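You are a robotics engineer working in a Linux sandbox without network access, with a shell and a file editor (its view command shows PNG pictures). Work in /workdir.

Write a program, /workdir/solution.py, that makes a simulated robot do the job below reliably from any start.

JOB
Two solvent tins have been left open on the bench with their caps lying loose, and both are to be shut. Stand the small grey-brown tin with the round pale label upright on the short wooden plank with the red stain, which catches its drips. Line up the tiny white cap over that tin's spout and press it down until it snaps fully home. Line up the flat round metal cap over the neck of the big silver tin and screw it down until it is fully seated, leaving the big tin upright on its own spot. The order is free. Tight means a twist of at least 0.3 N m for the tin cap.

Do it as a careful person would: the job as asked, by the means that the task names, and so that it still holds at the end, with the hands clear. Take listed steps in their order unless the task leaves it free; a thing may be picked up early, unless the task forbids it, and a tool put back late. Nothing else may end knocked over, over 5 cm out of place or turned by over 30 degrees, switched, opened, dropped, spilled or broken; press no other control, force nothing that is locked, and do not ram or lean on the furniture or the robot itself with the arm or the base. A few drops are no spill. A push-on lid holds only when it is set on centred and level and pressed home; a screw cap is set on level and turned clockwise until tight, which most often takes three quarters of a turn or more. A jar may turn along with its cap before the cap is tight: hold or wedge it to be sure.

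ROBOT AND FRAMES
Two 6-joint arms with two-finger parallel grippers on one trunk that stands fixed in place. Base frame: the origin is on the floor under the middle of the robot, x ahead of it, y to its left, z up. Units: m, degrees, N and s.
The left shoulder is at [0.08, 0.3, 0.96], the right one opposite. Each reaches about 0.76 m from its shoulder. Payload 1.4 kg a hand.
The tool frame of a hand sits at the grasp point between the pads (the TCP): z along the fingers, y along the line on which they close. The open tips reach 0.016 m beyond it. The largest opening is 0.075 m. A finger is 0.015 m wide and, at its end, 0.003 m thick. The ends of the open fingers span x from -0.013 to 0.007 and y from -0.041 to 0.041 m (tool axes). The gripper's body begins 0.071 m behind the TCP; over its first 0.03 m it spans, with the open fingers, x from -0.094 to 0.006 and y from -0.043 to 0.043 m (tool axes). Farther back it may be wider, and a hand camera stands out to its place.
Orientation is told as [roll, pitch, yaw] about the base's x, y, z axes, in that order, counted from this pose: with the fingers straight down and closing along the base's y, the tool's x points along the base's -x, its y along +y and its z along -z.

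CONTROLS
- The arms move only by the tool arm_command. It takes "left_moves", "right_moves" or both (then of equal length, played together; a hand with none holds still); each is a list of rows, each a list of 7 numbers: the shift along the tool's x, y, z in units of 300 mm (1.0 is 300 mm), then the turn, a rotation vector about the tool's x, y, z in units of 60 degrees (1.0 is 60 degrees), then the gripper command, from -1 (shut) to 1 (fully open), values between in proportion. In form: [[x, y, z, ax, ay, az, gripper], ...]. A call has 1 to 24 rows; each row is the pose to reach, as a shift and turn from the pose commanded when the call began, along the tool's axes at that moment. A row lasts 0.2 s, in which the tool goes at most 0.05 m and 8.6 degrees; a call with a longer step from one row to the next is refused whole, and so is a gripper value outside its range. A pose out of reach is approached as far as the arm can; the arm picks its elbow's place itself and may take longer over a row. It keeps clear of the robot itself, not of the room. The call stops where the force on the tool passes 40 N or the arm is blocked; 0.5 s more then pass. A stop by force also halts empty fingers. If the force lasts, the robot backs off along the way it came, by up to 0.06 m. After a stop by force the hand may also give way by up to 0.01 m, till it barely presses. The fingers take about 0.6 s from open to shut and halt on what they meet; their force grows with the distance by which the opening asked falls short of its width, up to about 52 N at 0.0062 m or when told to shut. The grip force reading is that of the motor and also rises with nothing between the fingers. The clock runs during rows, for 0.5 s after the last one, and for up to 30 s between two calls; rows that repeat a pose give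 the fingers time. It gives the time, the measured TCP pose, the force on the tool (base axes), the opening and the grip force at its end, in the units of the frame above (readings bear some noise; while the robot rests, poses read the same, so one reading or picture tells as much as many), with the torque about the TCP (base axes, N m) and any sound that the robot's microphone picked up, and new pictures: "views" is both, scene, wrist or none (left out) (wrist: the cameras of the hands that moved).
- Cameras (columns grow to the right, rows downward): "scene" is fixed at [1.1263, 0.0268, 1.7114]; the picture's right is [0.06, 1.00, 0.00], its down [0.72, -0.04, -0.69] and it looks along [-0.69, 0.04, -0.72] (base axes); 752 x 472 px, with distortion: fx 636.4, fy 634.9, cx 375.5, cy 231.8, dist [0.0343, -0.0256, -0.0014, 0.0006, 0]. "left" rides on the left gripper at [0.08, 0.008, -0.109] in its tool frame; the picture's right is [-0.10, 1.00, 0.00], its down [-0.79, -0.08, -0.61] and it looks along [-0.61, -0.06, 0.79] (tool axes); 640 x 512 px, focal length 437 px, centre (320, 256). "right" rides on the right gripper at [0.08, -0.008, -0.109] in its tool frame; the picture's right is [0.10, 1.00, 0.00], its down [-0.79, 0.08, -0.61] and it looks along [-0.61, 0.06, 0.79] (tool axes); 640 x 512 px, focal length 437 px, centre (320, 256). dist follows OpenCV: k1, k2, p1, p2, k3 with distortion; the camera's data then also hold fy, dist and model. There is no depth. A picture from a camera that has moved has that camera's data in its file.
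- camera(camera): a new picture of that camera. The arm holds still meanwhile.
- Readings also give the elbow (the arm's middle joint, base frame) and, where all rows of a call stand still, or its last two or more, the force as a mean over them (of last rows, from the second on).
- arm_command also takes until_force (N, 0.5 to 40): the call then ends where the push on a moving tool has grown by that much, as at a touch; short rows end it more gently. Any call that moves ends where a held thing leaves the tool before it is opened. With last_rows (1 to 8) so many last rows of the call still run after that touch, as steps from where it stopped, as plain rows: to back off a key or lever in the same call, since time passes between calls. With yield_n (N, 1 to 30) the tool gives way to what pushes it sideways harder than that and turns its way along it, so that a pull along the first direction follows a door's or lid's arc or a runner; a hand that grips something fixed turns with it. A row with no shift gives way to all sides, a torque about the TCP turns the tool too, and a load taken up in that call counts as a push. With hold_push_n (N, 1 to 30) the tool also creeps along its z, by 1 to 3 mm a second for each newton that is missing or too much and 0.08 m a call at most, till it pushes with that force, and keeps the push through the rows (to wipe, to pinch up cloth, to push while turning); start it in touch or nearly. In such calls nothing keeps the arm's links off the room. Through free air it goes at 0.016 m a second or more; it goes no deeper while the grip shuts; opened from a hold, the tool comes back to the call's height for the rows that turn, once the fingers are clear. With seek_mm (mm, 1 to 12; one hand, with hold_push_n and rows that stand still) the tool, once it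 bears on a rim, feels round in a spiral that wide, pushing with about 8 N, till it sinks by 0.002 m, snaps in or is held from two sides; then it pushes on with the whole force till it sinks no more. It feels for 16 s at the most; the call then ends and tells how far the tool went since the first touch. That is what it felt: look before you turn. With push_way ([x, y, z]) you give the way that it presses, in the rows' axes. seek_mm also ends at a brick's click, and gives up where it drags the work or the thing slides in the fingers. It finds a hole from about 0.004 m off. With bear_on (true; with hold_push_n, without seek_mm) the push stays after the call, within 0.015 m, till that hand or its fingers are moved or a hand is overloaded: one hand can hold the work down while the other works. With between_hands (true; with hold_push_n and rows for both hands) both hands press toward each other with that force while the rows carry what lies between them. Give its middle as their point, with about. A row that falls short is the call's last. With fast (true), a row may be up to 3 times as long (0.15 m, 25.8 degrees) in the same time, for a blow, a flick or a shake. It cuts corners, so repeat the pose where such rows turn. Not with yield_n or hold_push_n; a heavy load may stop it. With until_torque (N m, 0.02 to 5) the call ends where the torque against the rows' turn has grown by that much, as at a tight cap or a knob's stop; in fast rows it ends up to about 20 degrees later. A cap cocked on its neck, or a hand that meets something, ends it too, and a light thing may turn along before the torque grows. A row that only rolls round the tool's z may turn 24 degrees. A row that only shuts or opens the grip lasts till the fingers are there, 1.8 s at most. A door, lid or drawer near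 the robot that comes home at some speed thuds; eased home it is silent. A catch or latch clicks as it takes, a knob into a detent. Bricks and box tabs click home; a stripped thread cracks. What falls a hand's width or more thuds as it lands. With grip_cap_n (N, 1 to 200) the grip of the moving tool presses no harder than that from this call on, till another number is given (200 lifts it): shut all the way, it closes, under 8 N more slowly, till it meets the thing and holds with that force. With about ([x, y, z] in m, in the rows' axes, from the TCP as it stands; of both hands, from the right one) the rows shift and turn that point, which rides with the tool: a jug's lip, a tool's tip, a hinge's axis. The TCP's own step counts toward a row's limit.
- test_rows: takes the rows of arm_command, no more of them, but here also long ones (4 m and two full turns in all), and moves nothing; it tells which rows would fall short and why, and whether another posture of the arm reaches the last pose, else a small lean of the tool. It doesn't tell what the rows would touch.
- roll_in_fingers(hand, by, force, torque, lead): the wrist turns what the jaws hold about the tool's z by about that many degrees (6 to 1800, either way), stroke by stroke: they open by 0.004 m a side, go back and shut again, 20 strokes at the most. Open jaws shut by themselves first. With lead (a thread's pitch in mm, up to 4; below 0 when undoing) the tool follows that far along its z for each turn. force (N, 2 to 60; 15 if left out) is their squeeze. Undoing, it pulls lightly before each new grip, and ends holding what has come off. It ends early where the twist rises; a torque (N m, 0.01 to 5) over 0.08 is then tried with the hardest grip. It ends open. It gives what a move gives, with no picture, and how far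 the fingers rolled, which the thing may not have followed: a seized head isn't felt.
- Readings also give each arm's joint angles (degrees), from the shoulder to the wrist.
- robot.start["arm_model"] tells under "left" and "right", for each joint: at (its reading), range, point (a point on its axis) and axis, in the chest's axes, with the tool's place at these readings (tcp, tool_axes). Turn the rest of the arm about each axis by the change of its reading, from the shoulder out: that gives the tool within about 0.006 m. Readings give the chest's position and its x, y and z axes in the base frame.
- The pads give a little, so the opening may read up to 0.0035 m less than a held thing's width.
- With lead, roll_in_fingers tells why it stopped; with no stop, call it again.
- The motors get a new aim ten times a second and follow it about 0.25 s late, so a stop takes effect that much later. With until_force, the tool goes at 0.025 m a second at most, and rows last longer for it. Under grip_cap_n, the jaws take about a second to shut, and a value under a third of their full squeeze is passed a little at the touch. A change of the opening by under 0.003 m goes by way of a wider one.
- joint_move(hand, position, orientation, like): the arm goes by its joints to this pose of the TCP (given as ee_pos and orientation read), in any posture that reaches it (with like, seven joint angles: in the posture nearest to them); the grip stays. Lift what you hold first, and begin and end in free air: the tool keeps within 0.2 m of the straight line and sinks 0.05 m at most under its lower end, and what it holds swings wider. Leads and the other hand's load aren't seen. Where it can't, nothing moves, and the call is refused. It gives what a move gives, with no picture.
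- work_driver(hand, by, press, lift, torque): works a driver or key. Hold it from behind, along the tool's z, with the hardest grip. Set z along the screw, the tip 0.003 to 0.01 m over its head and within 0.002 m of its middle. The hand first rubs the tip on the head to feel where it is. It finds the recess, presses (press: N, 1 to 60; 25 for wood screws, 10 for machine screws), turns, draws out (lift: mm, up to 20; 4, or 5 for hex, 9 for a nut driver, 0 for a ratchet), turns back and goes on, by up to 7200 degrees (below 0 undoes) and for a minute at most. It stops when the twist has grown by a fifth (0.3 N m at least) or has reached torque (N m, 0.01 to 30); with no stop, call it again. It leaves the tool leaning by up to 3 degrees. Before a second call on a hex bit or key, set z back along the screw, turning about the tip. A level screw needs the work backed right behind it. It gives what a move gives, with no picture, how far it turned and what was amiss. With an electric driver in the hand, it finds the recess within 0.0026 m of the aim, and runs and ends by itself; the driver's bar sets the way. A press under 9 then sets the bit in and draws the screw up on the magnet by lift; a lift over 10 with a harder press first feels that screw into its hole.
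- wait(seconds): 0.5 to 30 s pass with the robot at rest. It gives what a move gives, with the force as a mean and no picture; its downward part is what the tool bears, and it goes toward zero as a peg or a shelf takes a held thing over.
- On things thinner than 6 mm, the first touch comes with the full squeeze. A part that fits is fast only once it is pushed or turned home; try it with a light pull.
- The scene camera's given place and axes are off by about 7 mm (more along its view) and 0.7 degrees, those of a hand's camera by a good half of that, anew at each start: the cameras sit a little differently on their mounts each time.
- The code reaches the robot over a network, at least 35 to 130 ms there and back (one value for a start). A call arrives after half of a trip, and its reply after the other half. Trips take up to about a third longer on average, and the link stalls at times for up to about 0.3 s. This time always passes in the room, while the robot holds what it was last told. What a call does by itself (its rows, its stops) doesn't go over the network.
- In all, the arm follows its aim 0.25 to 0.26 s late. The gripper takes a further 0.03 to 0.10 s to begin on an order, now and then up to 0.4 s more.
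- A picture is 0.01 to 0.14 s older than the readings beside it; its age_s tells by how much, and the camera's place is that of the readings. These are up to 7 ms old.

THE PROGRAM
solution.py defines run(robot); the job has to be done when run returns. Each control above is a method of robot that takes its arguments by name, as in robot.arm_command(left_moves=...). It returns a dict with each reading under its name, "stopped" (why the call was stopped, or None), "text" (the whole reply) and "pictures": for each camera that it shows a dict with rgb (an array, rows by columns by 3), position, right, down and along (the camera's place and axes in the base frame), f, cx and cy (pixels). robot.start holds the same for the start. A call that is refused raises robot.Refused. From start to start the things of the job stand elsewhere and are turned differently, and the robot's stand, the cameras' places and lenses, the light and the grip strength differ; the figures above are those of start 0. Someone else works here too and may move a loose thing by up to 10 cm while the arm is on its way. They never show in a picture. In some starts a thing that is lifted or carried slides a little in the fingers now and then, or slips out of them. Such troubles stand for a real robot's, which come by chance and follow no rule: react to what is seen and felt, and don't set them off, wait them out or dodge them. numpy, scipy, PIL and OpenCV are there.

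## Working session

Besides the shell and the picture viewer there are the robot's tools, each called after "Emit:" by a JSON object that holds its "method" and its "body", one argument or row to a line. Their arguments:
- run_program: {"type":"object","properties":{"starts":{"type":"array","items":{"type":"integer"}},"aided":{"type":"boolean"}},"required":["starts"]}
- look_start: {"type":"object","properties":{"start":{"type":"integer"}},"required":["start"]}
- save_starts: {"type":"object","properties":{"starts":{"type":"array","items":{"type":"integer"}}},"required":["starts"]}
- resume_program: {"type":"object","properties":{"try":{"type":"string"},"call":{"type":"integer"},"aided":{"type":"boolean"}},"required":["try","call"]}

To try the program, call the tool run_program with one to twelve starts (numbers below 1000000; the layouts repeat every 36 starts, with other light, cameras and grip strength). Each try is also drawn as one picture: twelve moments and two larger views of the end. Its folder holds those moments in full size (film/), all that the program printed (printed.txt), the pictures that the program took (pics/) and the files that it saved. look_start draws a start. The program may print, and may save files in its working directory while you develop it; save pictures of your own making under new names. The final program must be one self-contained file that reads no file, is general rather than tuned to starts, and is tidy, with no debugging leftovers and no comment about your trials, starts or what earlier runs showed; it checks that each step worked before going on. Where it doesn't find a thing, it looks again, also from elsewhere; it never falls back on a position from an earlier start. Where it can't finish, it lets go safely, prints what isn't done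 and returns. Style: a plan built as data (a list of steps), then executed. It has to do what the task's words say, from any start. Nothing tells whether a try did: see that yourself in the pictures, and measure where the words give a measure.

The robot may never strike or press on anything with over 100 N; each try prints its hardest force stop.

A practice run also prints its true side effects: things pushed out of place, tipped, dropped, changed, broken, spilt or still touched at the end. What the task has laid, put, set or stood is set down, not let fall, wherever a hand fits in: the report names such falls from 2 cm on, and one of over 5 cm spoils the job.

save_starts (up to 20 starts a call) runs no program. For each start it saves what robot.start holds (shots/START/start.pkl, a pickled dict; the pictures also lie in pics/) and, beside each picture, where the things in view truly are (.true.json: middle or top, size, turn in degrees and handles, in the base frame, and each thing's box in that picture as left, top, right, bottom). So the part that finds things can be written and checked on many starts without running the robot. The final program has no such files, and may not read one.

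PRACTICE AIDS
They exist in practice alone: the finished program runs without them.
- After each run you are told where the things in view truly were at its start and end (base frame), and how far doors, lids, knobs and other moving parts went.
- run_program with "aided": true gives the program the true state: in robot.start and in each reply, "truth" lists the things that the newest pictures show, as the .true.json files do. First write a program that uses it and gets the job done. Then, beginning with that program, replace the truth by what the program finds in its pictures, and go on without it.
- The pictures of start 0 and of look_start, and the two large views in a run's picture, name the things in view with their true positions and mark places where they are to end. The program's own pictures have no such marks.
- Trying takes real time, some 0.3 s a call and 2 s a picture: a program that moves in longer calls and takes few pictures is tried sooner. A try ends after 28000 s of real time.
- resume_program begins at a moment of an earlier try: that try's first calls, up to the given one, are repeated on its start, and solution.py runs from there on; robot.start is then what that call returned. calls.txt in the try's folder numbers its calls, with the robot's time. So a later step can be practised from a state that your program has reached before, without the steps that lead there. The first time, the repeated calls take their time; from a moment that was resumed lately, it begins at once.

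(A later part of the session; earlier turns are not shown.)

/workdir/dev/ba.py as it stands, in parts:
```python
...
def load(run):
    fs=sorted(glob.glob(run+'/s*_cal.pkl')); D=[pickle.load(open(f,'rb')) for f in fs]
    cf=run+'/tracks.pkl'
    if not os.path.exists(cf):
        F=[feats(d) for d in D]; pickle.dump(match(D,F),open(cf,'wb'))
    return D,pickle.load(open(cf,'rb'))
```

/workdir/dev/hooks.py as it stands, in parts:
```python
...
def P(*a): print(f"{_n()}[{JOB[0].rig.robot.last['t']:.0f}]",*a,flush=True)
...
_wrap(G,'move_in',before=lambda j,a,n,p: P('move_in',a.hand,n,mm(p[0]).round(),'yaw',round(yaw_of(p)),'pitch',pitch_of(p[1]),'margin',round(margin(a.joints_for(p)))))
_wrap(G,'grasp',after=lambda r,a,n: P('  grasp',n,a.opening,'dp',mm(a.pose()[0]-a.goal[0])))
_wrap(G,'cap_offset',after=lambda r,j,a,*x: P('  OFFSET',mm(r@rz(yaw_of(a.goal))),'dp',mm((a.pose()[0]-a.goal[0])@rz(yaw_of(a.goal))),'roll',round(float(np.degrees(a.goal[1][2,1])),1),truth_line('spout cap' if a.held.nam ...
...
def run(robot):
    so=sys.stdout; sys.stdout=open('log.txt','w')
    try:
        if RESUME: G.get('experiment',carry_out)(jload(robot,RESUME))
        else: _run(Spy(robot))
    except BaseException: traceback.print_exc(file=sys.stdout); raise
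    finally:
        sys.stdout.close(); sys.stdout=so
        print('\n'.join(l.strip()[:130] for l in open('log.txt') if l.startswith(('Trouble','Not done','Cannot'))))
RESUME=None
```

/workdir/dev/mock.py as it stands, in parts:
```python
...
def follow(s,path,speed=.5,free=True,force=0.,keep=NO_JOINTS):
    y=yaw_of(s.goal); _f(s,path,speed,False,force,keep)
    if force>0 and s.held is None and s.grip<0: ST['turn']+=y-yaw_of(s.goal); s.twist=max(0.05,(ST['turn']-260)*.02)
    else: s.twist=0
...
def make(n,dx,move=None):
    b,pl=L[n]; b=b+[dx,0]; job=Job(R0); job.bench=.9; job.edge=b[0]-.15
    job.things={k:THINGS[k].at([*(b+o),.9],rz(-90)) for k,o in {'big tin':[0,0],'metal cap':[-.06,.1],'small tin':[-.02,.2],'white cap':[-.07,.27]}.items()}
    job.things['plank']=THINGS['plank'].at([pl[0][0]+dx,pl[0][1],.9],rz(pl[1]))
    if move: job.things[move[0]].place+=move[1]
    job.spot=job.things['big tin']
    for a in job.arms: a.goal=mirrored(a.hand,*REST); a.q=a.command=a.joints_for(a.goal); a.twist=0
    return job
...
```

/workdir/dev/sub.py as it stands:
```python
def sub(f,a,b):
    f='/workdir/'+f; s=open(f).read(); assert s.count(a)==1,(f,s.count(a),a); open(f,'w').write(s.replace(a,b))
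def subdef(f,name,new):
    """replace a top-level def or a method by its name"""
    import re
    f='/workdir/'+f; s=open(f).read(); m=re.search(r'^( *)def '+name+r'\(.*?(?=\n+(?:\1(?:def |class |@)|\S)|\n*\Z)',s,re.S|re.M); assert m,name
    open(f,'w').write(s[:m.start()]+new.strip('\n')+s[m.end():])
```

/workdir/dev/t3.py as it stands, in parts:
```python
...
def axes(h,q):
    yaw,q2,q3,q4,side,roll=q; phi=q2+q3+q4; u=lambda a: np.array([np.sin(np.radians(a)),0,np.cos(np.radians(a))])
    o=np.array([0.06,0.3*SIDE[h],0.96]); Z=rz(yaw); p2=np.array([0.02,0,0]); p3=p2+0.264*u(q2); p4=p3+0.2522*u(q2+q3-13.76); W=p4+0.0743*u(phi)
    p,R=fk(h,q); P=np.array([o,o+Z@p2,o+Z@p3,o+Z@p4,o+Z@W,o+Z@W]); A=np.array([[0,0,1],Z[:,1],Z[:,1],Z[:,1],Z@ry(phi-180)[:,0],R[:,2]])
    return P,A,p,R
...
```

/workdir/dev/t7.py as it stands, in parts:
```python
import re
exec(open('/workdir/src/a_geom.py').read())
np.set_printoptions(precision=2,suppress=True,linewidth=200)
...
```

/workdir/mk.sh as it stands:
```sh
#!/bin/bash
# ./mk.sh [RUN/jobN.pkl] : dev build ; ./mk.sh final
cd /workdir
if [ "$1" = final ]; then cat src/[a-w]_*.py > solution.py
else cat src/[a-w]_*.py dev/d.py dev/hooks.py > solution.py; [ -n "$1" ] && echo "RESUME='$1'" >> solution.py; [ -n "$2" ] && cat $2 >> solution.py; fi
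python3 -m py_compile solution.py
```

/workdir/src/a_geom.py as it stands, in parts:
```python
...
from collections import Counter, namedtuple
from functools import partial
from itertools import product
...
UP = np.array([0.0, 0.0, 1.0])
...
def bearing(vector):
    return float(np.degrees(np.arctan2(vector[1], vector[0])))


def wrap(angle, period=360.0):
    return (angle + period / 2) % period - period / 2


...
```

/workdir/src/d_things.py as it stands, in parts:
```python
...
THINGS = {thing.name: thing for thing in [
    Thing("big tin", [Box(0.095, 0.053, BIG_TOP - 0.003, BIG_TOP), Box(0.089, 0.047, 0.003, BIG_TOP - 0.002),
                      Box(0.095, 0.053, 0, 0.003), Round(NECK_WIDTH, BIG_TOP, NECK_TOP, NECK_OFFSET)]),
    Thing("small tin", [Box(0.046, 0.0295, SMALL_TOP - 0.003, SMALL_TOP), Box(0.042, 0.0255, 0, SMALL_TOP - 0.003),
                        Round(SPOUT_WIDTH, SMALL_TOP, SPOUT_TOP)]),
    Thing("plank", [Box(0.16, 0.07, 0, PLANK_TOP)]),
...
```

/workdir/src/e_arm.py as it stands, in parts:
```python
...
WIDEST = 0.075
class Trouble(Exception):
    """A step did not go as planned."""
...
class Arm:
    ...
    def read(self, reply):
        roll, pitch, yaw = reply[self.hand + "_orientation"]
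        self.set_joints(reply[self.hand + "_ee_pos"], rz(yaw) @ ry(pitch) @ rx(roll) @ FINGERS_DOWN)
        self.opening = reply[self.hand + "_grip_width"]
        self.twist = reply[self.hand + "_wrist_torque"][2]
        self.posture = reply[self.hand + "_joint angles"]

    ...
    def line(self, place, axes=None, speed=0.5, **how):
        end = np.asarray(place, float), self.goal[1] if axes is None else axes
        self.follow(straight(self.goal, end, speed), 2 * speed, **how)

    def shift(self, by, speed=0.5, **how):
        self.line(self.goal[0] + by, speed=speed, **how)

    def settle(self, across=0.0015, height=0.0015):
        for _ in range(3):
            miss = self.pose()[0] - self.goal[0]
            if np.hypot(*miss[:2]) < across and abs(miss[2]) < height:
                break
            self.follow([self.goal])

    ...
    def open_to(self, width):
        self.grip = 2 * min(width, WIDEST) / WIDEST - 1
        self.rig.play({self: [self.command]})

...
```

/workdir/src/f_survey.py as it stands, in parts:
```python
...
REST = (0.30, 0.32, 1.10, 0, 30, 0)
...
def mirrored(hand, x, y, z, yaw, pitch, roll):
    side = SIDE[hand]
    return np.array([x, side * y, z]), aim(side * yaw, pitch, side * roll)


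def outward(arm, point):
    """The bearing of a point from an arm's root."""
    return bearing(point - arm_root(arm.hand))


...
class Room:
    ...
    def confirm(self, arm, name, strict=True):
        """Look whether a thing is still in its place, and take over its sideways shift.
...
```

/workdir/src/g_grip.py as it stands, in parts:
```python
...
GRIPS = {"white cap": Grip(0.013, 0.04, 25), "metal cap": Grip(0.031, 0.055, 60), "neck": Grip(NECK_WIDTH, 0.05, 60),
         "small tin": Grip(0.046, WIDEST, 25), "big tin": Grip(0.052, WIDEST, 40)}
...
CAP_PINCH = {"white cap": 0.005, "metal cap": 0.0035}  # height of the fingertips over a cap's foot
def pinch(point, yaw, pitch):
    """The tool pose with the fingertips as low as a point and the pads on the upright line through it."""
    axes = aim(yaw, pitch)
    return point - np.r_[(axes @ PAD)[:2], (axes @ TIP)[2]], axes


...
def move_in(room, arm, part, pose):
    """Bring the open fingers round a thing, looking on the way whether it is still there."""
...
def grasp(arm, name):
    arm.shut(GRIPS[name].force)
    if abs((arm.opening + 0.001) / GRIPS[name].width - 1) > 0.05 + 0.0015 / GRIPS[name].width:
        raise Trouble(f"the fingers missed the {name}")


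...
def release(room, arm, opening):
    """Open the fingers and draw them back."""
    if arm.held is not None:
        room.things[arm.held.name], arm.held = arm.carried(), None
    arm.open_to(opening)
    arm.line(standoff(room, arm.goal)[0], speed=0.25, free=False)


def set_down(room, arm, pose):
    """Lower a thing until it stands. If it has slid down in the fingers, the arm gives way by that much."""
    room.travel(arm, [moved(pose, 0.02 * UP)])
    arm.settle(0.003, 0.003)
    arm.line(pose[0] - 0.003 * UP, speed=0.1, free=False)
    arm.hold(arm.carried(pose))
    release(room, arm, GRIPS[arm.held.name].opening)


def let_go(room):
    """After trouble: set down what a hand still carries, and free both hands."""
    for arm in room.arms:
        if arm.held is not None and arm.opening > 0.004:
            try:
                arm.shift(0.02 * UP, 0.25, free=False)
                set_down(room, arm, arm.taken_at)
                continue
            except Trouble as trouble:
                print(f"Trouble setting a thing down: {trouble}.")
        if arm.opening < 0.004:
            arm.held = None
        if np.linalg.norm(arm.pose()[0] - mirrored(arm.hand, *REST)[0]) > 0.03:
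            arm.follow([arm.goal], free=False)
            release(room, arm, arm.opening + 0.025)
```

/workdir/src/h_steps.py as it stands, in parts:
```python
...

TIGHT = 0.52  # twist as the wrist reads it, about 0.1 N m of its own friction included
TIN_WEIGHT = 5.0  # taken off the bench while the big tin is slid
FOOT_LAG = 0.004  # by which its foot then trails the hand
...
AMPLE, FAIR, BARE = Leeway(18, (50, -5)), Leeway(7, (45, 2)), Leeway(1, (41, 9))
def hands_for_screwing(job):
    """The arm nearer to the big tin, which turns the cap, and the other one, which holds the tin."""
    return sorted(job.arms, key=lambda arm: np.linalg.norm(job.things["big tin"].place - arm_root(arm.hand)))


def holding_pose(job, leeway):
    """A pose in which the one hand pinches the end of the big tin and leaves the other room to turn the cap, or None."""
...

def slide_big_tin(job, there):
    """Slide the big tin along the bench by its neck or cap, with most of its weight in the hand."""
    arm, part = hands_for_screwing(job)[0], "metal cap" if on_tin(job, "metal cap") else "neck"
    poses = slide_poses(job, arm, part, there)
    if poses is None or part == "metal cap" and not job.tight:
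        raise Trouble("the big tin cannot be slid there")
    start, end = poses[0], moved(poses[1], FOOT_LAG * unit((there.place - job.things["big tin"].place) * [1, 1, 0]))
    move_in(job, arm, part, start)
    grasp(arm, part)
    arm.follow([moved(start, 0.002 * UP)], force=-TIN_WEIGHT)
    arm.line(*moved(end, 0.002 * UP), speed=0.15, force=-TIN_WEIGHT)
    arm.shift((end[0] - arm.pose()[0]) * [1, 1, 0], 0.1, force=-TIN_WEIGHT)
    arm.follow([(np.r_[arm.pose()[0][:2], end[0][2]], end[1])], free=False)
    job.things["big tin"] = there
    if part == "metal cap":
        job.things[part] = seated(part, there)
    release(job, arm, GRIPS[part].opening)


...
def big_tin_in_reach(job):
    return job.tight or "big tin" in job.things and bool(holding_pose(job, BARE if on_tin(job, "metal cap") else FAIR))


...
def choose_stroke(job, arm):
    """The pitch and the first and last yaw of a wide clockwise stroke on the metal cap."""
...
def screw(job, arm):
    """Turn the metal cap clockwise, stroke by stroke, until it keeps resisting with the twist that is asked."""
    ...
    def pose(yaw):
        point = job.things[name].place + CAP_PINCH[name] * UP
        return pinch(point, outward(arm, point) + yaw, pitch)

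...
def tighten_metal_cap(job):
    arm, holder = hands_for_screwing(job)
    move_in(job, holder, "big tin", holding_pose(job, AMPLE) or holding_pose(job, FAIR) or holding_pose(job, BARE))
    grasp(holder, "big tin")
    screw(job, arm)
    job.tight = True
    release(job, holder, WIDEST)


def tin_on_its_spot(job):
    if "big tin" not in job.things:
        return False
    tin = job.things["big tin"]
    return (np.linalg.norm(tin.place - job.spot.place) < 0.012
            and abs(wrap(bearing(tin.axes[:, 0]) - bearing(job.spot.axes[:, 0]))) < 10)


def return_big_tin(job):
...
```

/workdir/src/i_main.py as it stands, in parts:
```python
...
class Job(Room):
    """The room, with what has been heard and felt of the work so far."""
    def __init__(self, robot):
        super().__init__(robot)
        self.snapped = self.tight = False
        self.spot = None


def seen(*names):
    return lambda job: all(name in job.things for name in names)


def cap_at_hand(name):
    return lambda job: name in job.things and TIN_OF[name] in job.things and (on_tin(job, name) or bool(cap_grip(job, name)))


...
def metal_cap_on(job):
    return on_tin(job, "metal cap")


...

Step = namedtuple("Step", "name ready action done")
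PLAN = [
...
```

```bash
cd /workdir; . env.sh; cat > /tmp/p2.py <<'EOF'
exec(open('/workdir/dev/sub.py').read())
sub('src/h_steps.py','''def slide_big_tin(job, there):''','''def take_big_tin(job, arm, part, pose):
    """Grip the big tin. Where it stands when it is first gripped is its own spot."""
    move_in(job, arm, part, pose)
    job.spot = job.spot or job.things["big tin"]
    grasp(arm, part)


def slide_big_tin(job, there):''')
sub('src/h_steps.py','''    move_in(job, arm, part, start)
    grasp(arm, part)
''','''    take_big_tin(job, arm, part, start)
''')
sub('src/h_steps.py','''    move_in(job, holder, "big tin", holding_pose(job, AMPLE) or holding_pose(job, FAIR) or holding_pose(job, BARE))
    grasp(holder, "big tin")
''','''    take_big_tin(job, holder, "big tin", holding_pose(job, AMPLE) or holding_pose(job, FAIR) or holding_pose(job, BARE))
''')
subdef('src/h_steps.py','tin_on_its_spot','''
def tin_on_its_spot(job):
    if "big tin" not in job.things:
        return False
    tin = job.things["big tin"]
    spot = job.spot or tin
    return np.linalg.norm(tin.place - spot.place) < 0.012 and abs(wrap(bearing(tin.axes[:, 0]) - bearing(spot.axes[:, 0]))) < 10
''')
subdef('src/g_grip.py','let_go','''
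def let_go(room):
    """After trouble: set down what a hand still carries, and free both hands."""
    for arm in room.arms:
        with suppress(Trouble):
            if arm.held is not None and arm.opening > 0.004:
                arm.shift(0.02 * UP, 0.25, free=False)
                set_down(room, arm, arm.taken_at)
                continue
        with suppress(Trouble):
            if arm.opening < 0.004:
                arm.held = None
            if np.linalg.norm(arm.pose()[0] - mirrored(arm.hand, *REST)[0]) > 0.03:
                arm.follow([arm.goal], free=False)
                release(room, arm, arm.opening + 0.025)
''')
sub('src/a_geom.py','from functools import partial','from contextlib import suppress\nfrom functools import partial')
s=open('/workdir/src/i_main.py').read()
s=s[:s.index('Step = namedtuple')]+'''# A step is taken when it is ready and not yet done. Those that are not `asked` only prepare the way for others.
Step = namedtuple("Step", "name asked ready action done")
PLAN = [
    Step("lay the white cap where a hand can take it to its tin", False,
         seen("white cap", "small tin"), partial(move_cap_aside, name="white cap"), cap_at_hand("white cap")),
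    Step("press the white cap home on the small tin", True,
         cap_at_hand("white cap"), snap_white_cap, white_cap_home),
    Step("stand the small tin on the plank", True,
         seen("small tin", "plank"), stand_tin_on_plank, tin_on_plank),
    Step("bring the big tin within reach of both hands", False,
         seen("metal cap", "big tin"), bring_big_tin_near, big_tin_in_reach),
    Step("lay the metal cap where a hand can take it to its tin", False,
         seen("metal cap", "big tin"), partial(move_cap_aside, name="metal cap"), cap_at_hand("metal cap")),
    Step("set the metal cap on the big tin's neck", True,
         lambda job: cap_at_hand("metal cap")(job) and big_tin_in_reach(job), set_metal_cap_on, metal_cap_on),
    Step("screw the metal cap tight", True,
         lambda job: metal_cap_on(job) and big_tin_in_reach(job), tighten_metal_cap, metal_cap_tight),
    Step("leave the big tin on its own spot", True,
         seen("big tin"), return_big_tin, tin_on_its_spot),
]
ATTEMPTS = 6


def attempt(job, name, action):
    """Whether an action ran to its end. Whatever breaks it off, the hands let go safely."""
    try:
        action(job)
    except Exception as trouble:
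        print(f"Trouble with '{name}': {trouble}.")
        let_go(job)
        return False
    return True


def carry_out(job):
    """Look round, take the first step that is still open, look at what came of it, and so on."""
    attempts = Counter()
    while any(attempt(job, "look round", Job.look_round) for _ in range(3)):
        step = next((step for step in PLAN if attempts[step] < ATTEMPTS and not step.done(job) and step.ready(job)), None)
        if step is None:
            return
        attempts[step] += 1
        attempt(job, step.name, step.action)


def run(robot):
    job = Job(robot)
    if attempt(job, "raise the arms", Job.raise_arms):
        carry_out(job)
    for name in THINGS:
        if name not in job.things:
            print(f"Not found: the {name}.")
    for step in PLAN:
        if step.asked and not step.done(job):
            print(f"Not done: {step.name}.")
'''
open('/workdir/src/i_main.py','w').write(s)
EOF
python3 /tmp/p2.py; cat >> dev/hooks.py <<'EOF'
def attempt(job,name,action):
    try: action(job)
    except Exception as trouble:
        print(f"Trouble with '{name}': {trouble}.")
        if not isinstance(trouble,Trouble): traceback.print_exc(file=sys.stdout)
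        let_go(job); return False
    return True
EOF
sed -i "s/l.startswith(('Trouble','Not done','Cannot'))/l.startswith(('Trouble','Not ','Cannot','EXP'))/" dev/hooks.py
sed -i "s/    job.spot=job.things\['big tin'\]//" dev/mock.py
python3 dev/mock.py "[3,31]" "[0.0]"; grep -n "STEP\|stroke" runs/029_start445/log.txt; tail -32 runs/029_start445/log.txt | cut -c1-200
```

```text
3 +0.00  r:wc y24 p55 w0.21/0 l:st y0 p60 h0.07 w0.24/0 SLIDE[-5.  2.]-78 r:nn y8 p55 r:mc y-11 p70 w0.24/0 l:bt y-68 p85 h0.13 st45/-10 r:mc y52 p60 SLIDE[ 5. -2.]-90 r:mc y10 p55 |m8 11s  
31 +0.00  r:wc y32 p64 w0.21/24 l:st y0 p70 h0.09 w0.24/0 r:mc y8 p39 SLIDE[-6.  6.]-78 r:nn y7 p65 r:mc y-5 p58 w0.24/0 l:bt y-68 p85 h0.12 st40/-15 r:mc y51 p65 SLIDE[ 6. -6.]-90 r:mc y14 p65 |m5 17s  
4:32[37] STEP press the white cap home on the small tin
56:94[161] STEP stand the small tin on the plank
67:137[243] STEP set the metal cap on the big tin's neck
115:196[340] STEP screw the metal cap tight
120:206[359]   stroke (65, 45, -40)
233[400]     ~ r F 4 yaw 21 dp [-0.8 -0.8 -2. ] dR [-0.3  0.2  0.4] T 0.11 w 0.0296 f [4.2, -0.2, 5.3]
234[401]     ~ r F 4 yaw 11 dp [-0.5 -0.6 -2.1] dR [-0.5  0.5 -0. ] T 0.08 w 0.0296 f [-5.9, -2.9, 1.6]
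235[402]     ~ r F 4 yaw 1 dp [-0.6 -0.6 -2.3] dR [-0.4  0.4  0.1] T 0.14 w 0.0296 f [-4.9, -3.6, 1.2]
236[403]     ~ r F 4 yaw -9 dp [-0.4 -0.6 -2.3] dR [-0.4  0.6 -0.1] T 0.07 w 0.0296 f [-5.5, -3.8, 1.5]
237[404]     ~ r F 4 yaw -19 dp [-0.4 -0.2 -2.6] dR [-0.3  0.7  0.1] T 0.1 w 0.0297 f [-8.0, -5.2, -0.2]
238[406]     ~ r F 4 yaw -24 dp [-0.2 -0.3 -2.4] dR [-0.2  0.4  0.2] T 0.07 w 0.0297 f [-5.3, -4.1, 1.4]
239[406]     ~ r F 0.0 yaw -24 dp [-0.2 -0.5 -1.3] dR [-0.   0.3 -0.2] T 0.1 w 0.0297 f [-7.6, -7.6, 0.2]
243[415]     match r 243 metal cap [-0.1 -0.7] s0.42
245[418]   grasp metal cap 0.0297 dp [ 0.4 -0.3 -1.6]
246[420]     ~ r F 4 yaw 51 dp [-0.3 -0.4 -2.6] dR [0.1 0.5 0. ] T 0.11 w 0.0297 f [6.9, -0.1, 6.7]
247[421]     ~ r F 4 yaw 41 dp [-0.4 -0.7 -3. ] dR [ 0.1  0.6 -0.1] T 0.05 w 0.0297 f [4.3, -0.7, 6.6]
248[422]     ~ r F 4 yaw 31 dp [-0.3 -0.6 -3.4] dR [ 0.1  0.4 -0.2] T 0.11 w 0.0297 f [-0.2, -1.3, 3.4]
249[424]     ~ r F 4 yaw 21 dp [-0.3 -0.4 -3.2] dR [0.  0.5 0.1] T 0.09 w 0.0297 f [5.5, 0.0, 6.9]
250[425]     ~ r F 4 yaw 11 dp [-0.2 -0.7 -3.2] dR [-0.1  0.8  0. ] T 0.01 w 0.0297 f [-0.3, -0.4, 3.3]
251[426]     ~ r F 4 yaw 1 dp [-0.7 -0.8 -3.5] dR [-0.2  0.6  0.1] T 0.1 w 0.0297 f [-4.0, -2.8, 0.8]
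252[427]     ~ r F 4 yaw -9 dp [-0.2 -0.7 -3.6] dR [0.1 0.7 0.1] T 0.07 w 0.0297 f [-5.6, -3.7, 0.8]
253[428]     ~ r F 4 yaw -19 dp [-0.4 -0.6 -3.4] dR [-0.1  0.6  0.3] T 0.23 w 0.0297 f [4.0, 1.3, 7.4]
254[430]     ~ r F 4 yaw -24 dp [-0.3 -0.5 -3.7] dR [0.1 0.7 0.5] T 0.39 w 0.0297 f [-9.7, -7.6, -0.4]
255[430]     ~ r F 0.0 yaw -24 dp [-0.2 -0.6 -2.5] dR [0.2 0.5 0.4] T 0.3 w 0.0297 f [-3.2, -3.4, -0.4]
259[439]     match r 259 metal cap [ 0.3 -2.7] s0.46
261[442]   grasp metal cap 0.0292 dp [0.5 0.2 2.8]
262[443]     ~ r F 4 yaw 58 dp [-0.1 -0.4  1.4] dR [-0.1 -0.8  0.7] T 0.27 w 0.0292 f [10.5, -1.9, 8.2]
263[444]     ~ r F 4 yaw 55 dp [ 0.1 -0.7  1.2] dR [-0.  -0.9  1.2] T 0.5 w 0.0292 f [9.1, -1.3, 8.5]
264[445]     ~ r F 4 yaw 52 dp [-0.5 -0.3  0.8] dR [-0.1 -0.9  1.2] T 0.52 w 0.0291 f [8.8, -1.0, 6.8]
265[446]     ~ r F 4 yaw 49 dp [-0.7 -0.3  0.7] dR [-0.1 -1.1  1.5] T 0.52 w 0.0294 f [6.0, -1.7, 6.1]
266[447]     ~ r F 4 yaw 46 dp [-0.7 -0.4  1.1] dR [-0.2 -1.   1.4] T 0.64 w 0.0294 f [7.1, -2.6, 6.4]
267[448]     ~ r F 0.0 yaw 46 dp [ 0.  -0.1  1.9] dR [-0.2 -0.8  1.4] T 0.46 w 0.0294 f [-10.6, -2.9, 0.4]
267[448]   release right
269[451]     ~ r F 0.0 yaw 46 dp [-0.1  0.   1.1] dR [-0.  -0.2 -0.2] T -0.05 w 0.0555 f [5.7, 1.1, 1.8]
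269[451]   release left
271[454]     ~ l F 0.0 yaw -90 dp [ 0.4  0.8 -0.3] dR [0.1 0.4 0.3] T 0.08 w 0.0748 f [8.5, -3.2, 0.4]
294[493] FOUND bench 0.8989 edge 0.448 big tin [ 596. -120.  899.] -91 s0.48; small tin [565. 291. 919.] 87 s0.45; plank [554. 290. 899.] 23 s0.59; metal cap [ 596. -145. 1076.] 0 s0.51; white cap [ 5
```

```bash
cd /workdir; ls runs/029_start445/job*; cat > dev/x_unscrew.py <<'EOF'

def experiment(job):
    arm, holder = hands_for_screwing(job)
    take_big_tin(job, holder, "big tin", holding_pose(job, AMPLE) or holding_pose(job, FAIR) or holding_pose(job, BARE))
    screw(job, arm)
    name="metal cap"
    pitch, first, last = choose_stroke(job, arm)
    def pose(yaw):
        point = job.things[name].place + CAP_PINCH[name] * UP
        return pinch(point, outward(arm, point) + yaw, pitch)
    move_in(job, arm, name, pose(-20))
    # free friction baseline
    for y in (-17,-14,-11,-8,-5):
        arm.line(*pose(y),speed=.6); print('EXP free',y,arm.twist)
    arm.line(*pose(-20)); arm.line(*pose(-18))
    grasp(arm,name); o=[]
    for y in range(-16,44,2):
        arm.line(*pose(y),speed=.6,force=2); o.append(arm.twist)
    print('EXP back',o[:15]); print('EXP back',o[15:])
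    release(job, arm, GRIPS[name].opening); release(job, holder, WIDEST)
EOF
./mk.sh 029_start445/job196.pkl dev/x_unscrew.py
```

```text
runs/029_start445/job137.pkl
runs/029_start445/job196.pkl
runs/029_start445/job32.pkl
runs/029_start445/job94.pkl
```

Emit:
{"method": "resume_program", "body": {
  "try": "029_start445",
  "call": 196,
  "aided": true
}}

```text
start 445: the simulator could not run this start; take another
```

```bash
cd /workdir; ls -lt runs | head -3; ls runs/030* 2>/dev/null | head; tail -5 runs/030*/log.txt; head -5 runs/029_start445/calls.txt; sed -n 194,199p runs/029_start445/calls.txt | cut -c1-200; free -m
```

```text
total 292
drwxr-xr-x 3 agent agent  4096 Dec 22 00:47 030_start445
drwxr-xr-x 4 agent agent  4096 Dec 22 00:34 029_start417
printed.txt
solution.py
1 1.9 s arm_command
2 3.1 s joint_move
3 5.0 s arm_command
4 6.2 s joint_move
5 8.5 s arm_command
194 334.8 s camera
195 335.2 s camera
196 340.1 s arm_command
197 344.9 s arm_command
198 350.6 s arm_command
199 351.9 s arm_command
               total        used        free      shared  buff/cache   available
Mem:            3991         298        3763          13         108        3693
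Swap:              0           0           0tail: cannot open 'runs/030*/log.txt' for reading: No such file or directory
```

```bash
cd /workdir; cat runs/030_start445/printed.txt | head; ls -la runs/030_start445
```

```text
total 96
drwxr-xr-x  3 agent agent  4096 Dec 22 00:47 .
drwxr-xr-x 71 agent agent  4096 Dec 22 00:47 ..
drwxr-xr-x  2 agent agent  4096 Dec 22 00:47 .link
-rw-r--r--  1 agent agent     0 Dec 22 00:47 printed.txt
-rw-r--r--  1 agent agent 85879 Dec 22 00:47 solution.py
```

Emit:
{"method": "resume_program", "body": {
  "try": "029_start445",
  "call": 196,
  "aided": true
}}

```text
start 445: the program ran to its end; ended at 492 s after 119 calls; force stops 0; side effects: none; picture: runs/031_start445/film.png
truly, at the start (base frame, m): naphtha tin middle [0.57, 0.08, 0.962], turned -90.0 degrees; finish test plank middle [0.548, 0.291, 0.91], turned -157.0 degrees; thinner tin middle [0.59, -0.12, 0.993], turned -90.0 degrees; spout cap middle [0.52, 0.15, 0.908], turned -90.0 degrees; tin cap middle [0.53, -0.02, 0.906], turned -90.0 degrees; nine volt battery middle [0.76, 0.235, 0.924], turned -90.0 degrees; spare pickup middle [0.78, 0.3, 0.908], turned -82.0 degrees; grimy bridge cover middle [0.775, 0.4, 0.908], turned -78.0 degrees; iron cord middle [0.805, -0.329, 0.906]; solder spool middle [0.77, -0.13, 0.917], turned -150.0 degrees; red probe lead middle [0.803, 0.145, 0.903]
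truly, at the end (base frame, m): naphtha tin middle [0.551, 0.292, 0.982], turned -90.0 degrees; finish test plank middle [0.548, 0.291, 0.91], turned -157.0 degrees; thinner tin middle [0.588, -0.123, 0.993], turned -82.0 degrees; tin cap middle [0.591, -0.148, 1.084], turned 60.0 degrees; wiring block middle [0.78, -0.035, 0.916], turned -90.0 degrees; solder spool middle [0.77, -0.13, 0.917], turned -150.0 degrees; black probe lead middle [0.805, 0.048, 0.903]; spout cap middle [0.562, 0.283, 1.037], turned -130.0 degrees; red probe lead middle [0.803, 0.145, 0.903]; iron cord middle [0.805, -0.329, 0.906]; nine volt battery middle [0.76, 0.235, 0.924], turned -90.0 degrees; spare pickup middle [0.78, 0.3, 0.908], turned -82.0 degrees; meter dial middle [0.982, 0.09, 0.946], turned to 0.0 degrees (shut 0.0, open 100.0); red test probe middle [0.946, 0.175, 0.905], turned -90.0 degrees
truly, parts that move: meter dial turns from 0 (shut) to 100 (open) degrees: 0 at the start, 0 to 0 on the way, 0 at the end; heat dial turns from 0 (shut) to 240 (open) degrees: 0 at the start, 0 to 0 on the way, 0 at the end
EXP free -17 -0.07
EXP free -14 -0.08
EXP free -11 -0.03
EXP free -8 -0.04
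EXP free -5 -0.04
EXP back [-0.31, -0.51, -0.57, -0.59, -0.56, -0.58, -0.55, -0.53, -0.43, -0.41, -0.35, -0.33, -0.29, -0.22, -0.17]
EXP back [-0.16, -0.11, -0.08, -0.09, -0.1, -0.1, -0.09, -0.05, -0.11, -0.11, -0.06, -0.12, -0.13, -0.14, -0.14]
```

```bash
cd /workdir; cat > dev/last.py <<'EOF'
import pickle,glob,sys
for run in sys.argv[1:]:
    seen={}
    for f in sorted(glob.glob(f'{run}/v*.pkl'))[-10:]:
        d=pickle.load(open(f,'rb')); T=d['truth'] or []; T=T['things'] if isinstance(T,dict) else T
        for t in T:
            if t['name'] in('finish test plank','thinner tin','naphtha tin','tin cap','spout cap'): seen[t['name']]=(t.get('centre',t.get('middle')),t.get('yaw'))
    print(run,seen)
EOF
python3 dev/last.py runs/029_start445 runs/031_start445; cat runs/029_start445/printed.txt | head -20; ls runs/029_start445 | grep -v "^v"
```

```text
runs/029_start445 {'naphtha tin': ([0.559, 0.292, 0.982], -91.0), 'finish test plank': ([0.548, 0.291, 0.91], -157.0), 'thinner tin': ([0.589, -0.12, 0.993], -91.0), 'spout cap': ([0.559, 0.292, 1.04], -97.0), 'tin cap': ([0.589, -0.145, 1.083], -2.0)}
runs/031_start445 {'naphtha tin': ([0.551, 0.292, 0.982], -90.0), 'finish test plank': ([0.548, 0.291, 0.91], -157.0), 'thinner tin': ([0.589, -0.121, 0.993], -85.0), 'tin cap': ([0.591, -0.146, 1.083], 1.0), 'spout cap': ([0.562, 0.283, 1.037], -130.0)}

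base.pkl
calls.txt
film
film.png
job137.pkl
job196.pkl
job32.pkl
job94.pkl
log.txt
pics
printed.txt
solution.py
```

View /workdir/runs/031_start445/film.png

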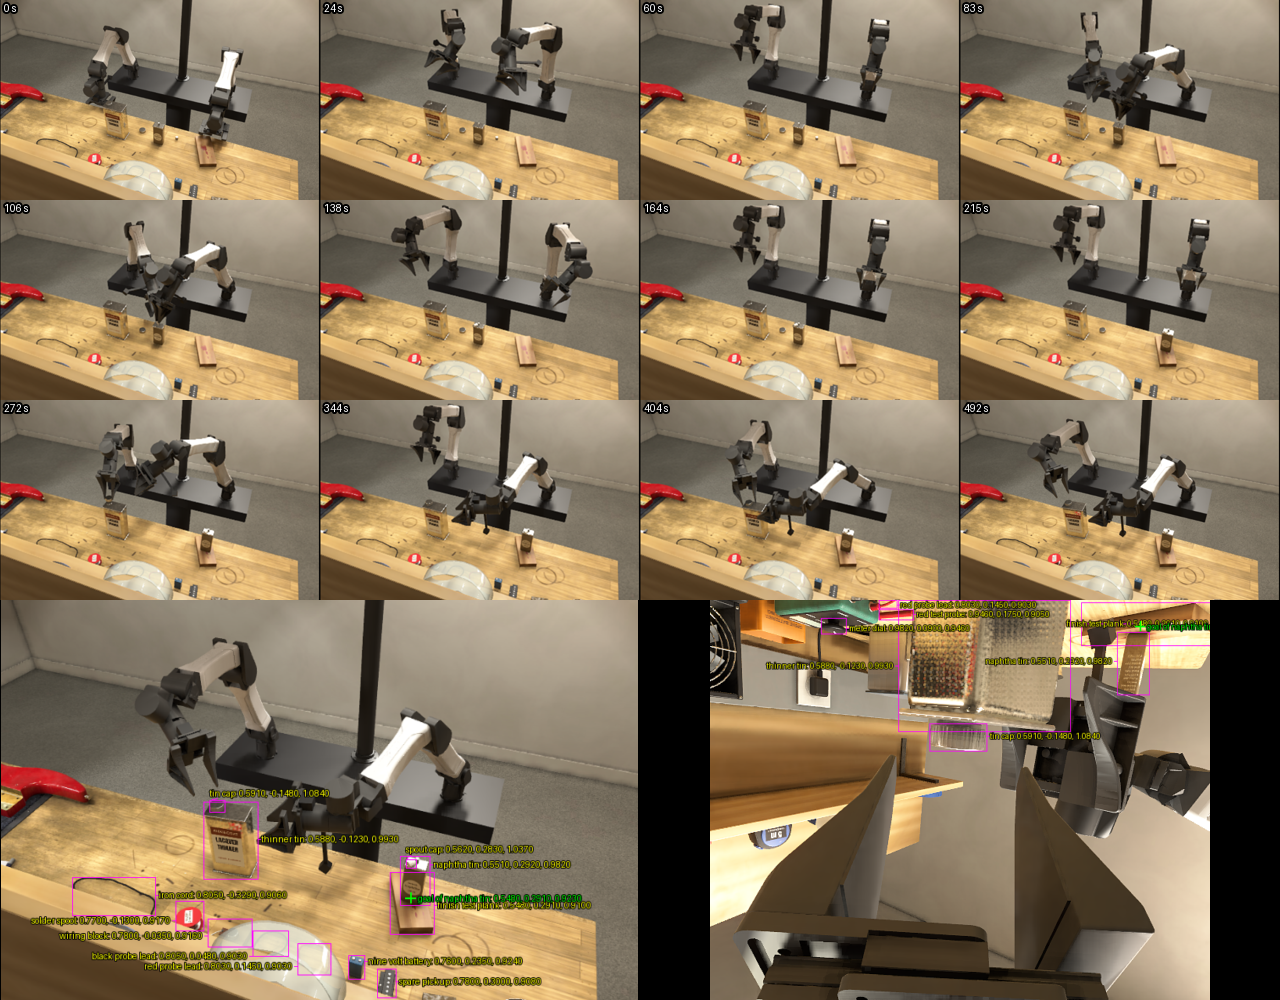

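```bash
cd /workdir; . env.sh
cat > /tmp/p3.py <<'EOF'
exec(open('/workdir/dev/sub.py').read())
sub('src/h_steps.py','''TIGHT = 0.52  # twist as the wrist reads it, about 0.1 N m of its own friction included
''','''# Twists as the wrist reads them, about 0.1 N m of its own friction included: one to reach, and one to keep up
# while the fingers slip on the cap.
TIGHT, FIRM = 0.52, 0.44
LEAST_TURN = 120  # degrees; a cap that resists sooner sits askew
''')
subdef('src/h_steps.py','screw','''
def resists(twists):
    return np.mean(twists[-3:]) >= TIGHT or np.mean(twists[-15:]) >= FIRM


def screw(job, arm):
    """Turn the metal cap clockwise, stroke by stroke, until it keeps resisting with the twist that is asked."""
    name = "metal cap"
    pitch, first, last = choose_stroke(job, arm)

    def pose(yaw):
        point = job.things[name].place + CAP_PINCH[name] * UP
        return pinch(point, outward(arm, point) + yaw, pitch)

    move_in(job, arm, name, pose(first))
    twists = [0.0] * 15
    for _ in range(int(720 / (first - last))):
        grasp(arm, name)
        yaw = first
        while yaw > last and not resists(twists):
            step = min(10 if twists[-1] < TIGHT / 2 else 3, yaw - last)
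            yaw, job.turned = yaw - step, job.turned + step
            arm.line(*pose(yaw), speed=0.6, force=4)
            twists.append(arm.twist)
        arm.follow([arm.goal], free=False)
        if resists(twists):
            return release(job, arm, GRIPS[name].opening)
        arm.open_to(GRIPS[name].opening)
        arm.follow([pose(back) for back in np.linspace(last, first, 16)], 0.9)
        job.confirm(arm, name, strict=False)
        arm.line(*pose(first))
    raise Trouble("the metal cap turns without getting tight")
''')
sub('src/h_steps.py','''    screw(job, arm)
    job.tight = True
''','''    screw(job, arm)
    if job.turned < LEAST_TURN:
        raise Trouble("the metal cap binds before it is seated")
    job.tight = True
''')
sub('src/i_main.py','''        self.spot = None
''','''        self.turned = 0
        self.spot = None
''')
sub('src/g_grip.py','arm.settle(0.003, 0.003)','arm.settle(height=0.003)')
sub('dev/hooks.py',"P('  grasp',n,a.opening,","P('  grasp',n,a.opening,'F',a.rig.robot.last[a.hand+'_grip_force'],")
EOF
python3 /tmp/p3.py; python3 dev/mock.py "[3]" "[0.0]"; ./mk.sh; rm -rf runs/030_start445; rm -f runs/028_*/v*.pkl.bak; python3 -c "print([(s,s%36) for s in (459,466,477,499,503,517,524,530,541,558,566,574)])"
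```

```text
3 +0.00  r:wc y24 p55 w0.21/0 l:st y0 p60 h0.07 w0.24/0 SLIDE[-5.  2.]-78 r:nn y8 p55 r:mc y-11 p70 w0.24/0 l:bt y-68 p85 h0.13 st45/-10 r:mc y52 p60 SLIDE[ 5. -2.]-90 r:mc y10 p55 |m8 13s  
[(459, 27), (466, 34), (477, 9), (499, 31), (503, 35), (517, 13), (524, 20), (530, 26), (541, 1), (558, 18), (566, 26), (574, 34)]
```

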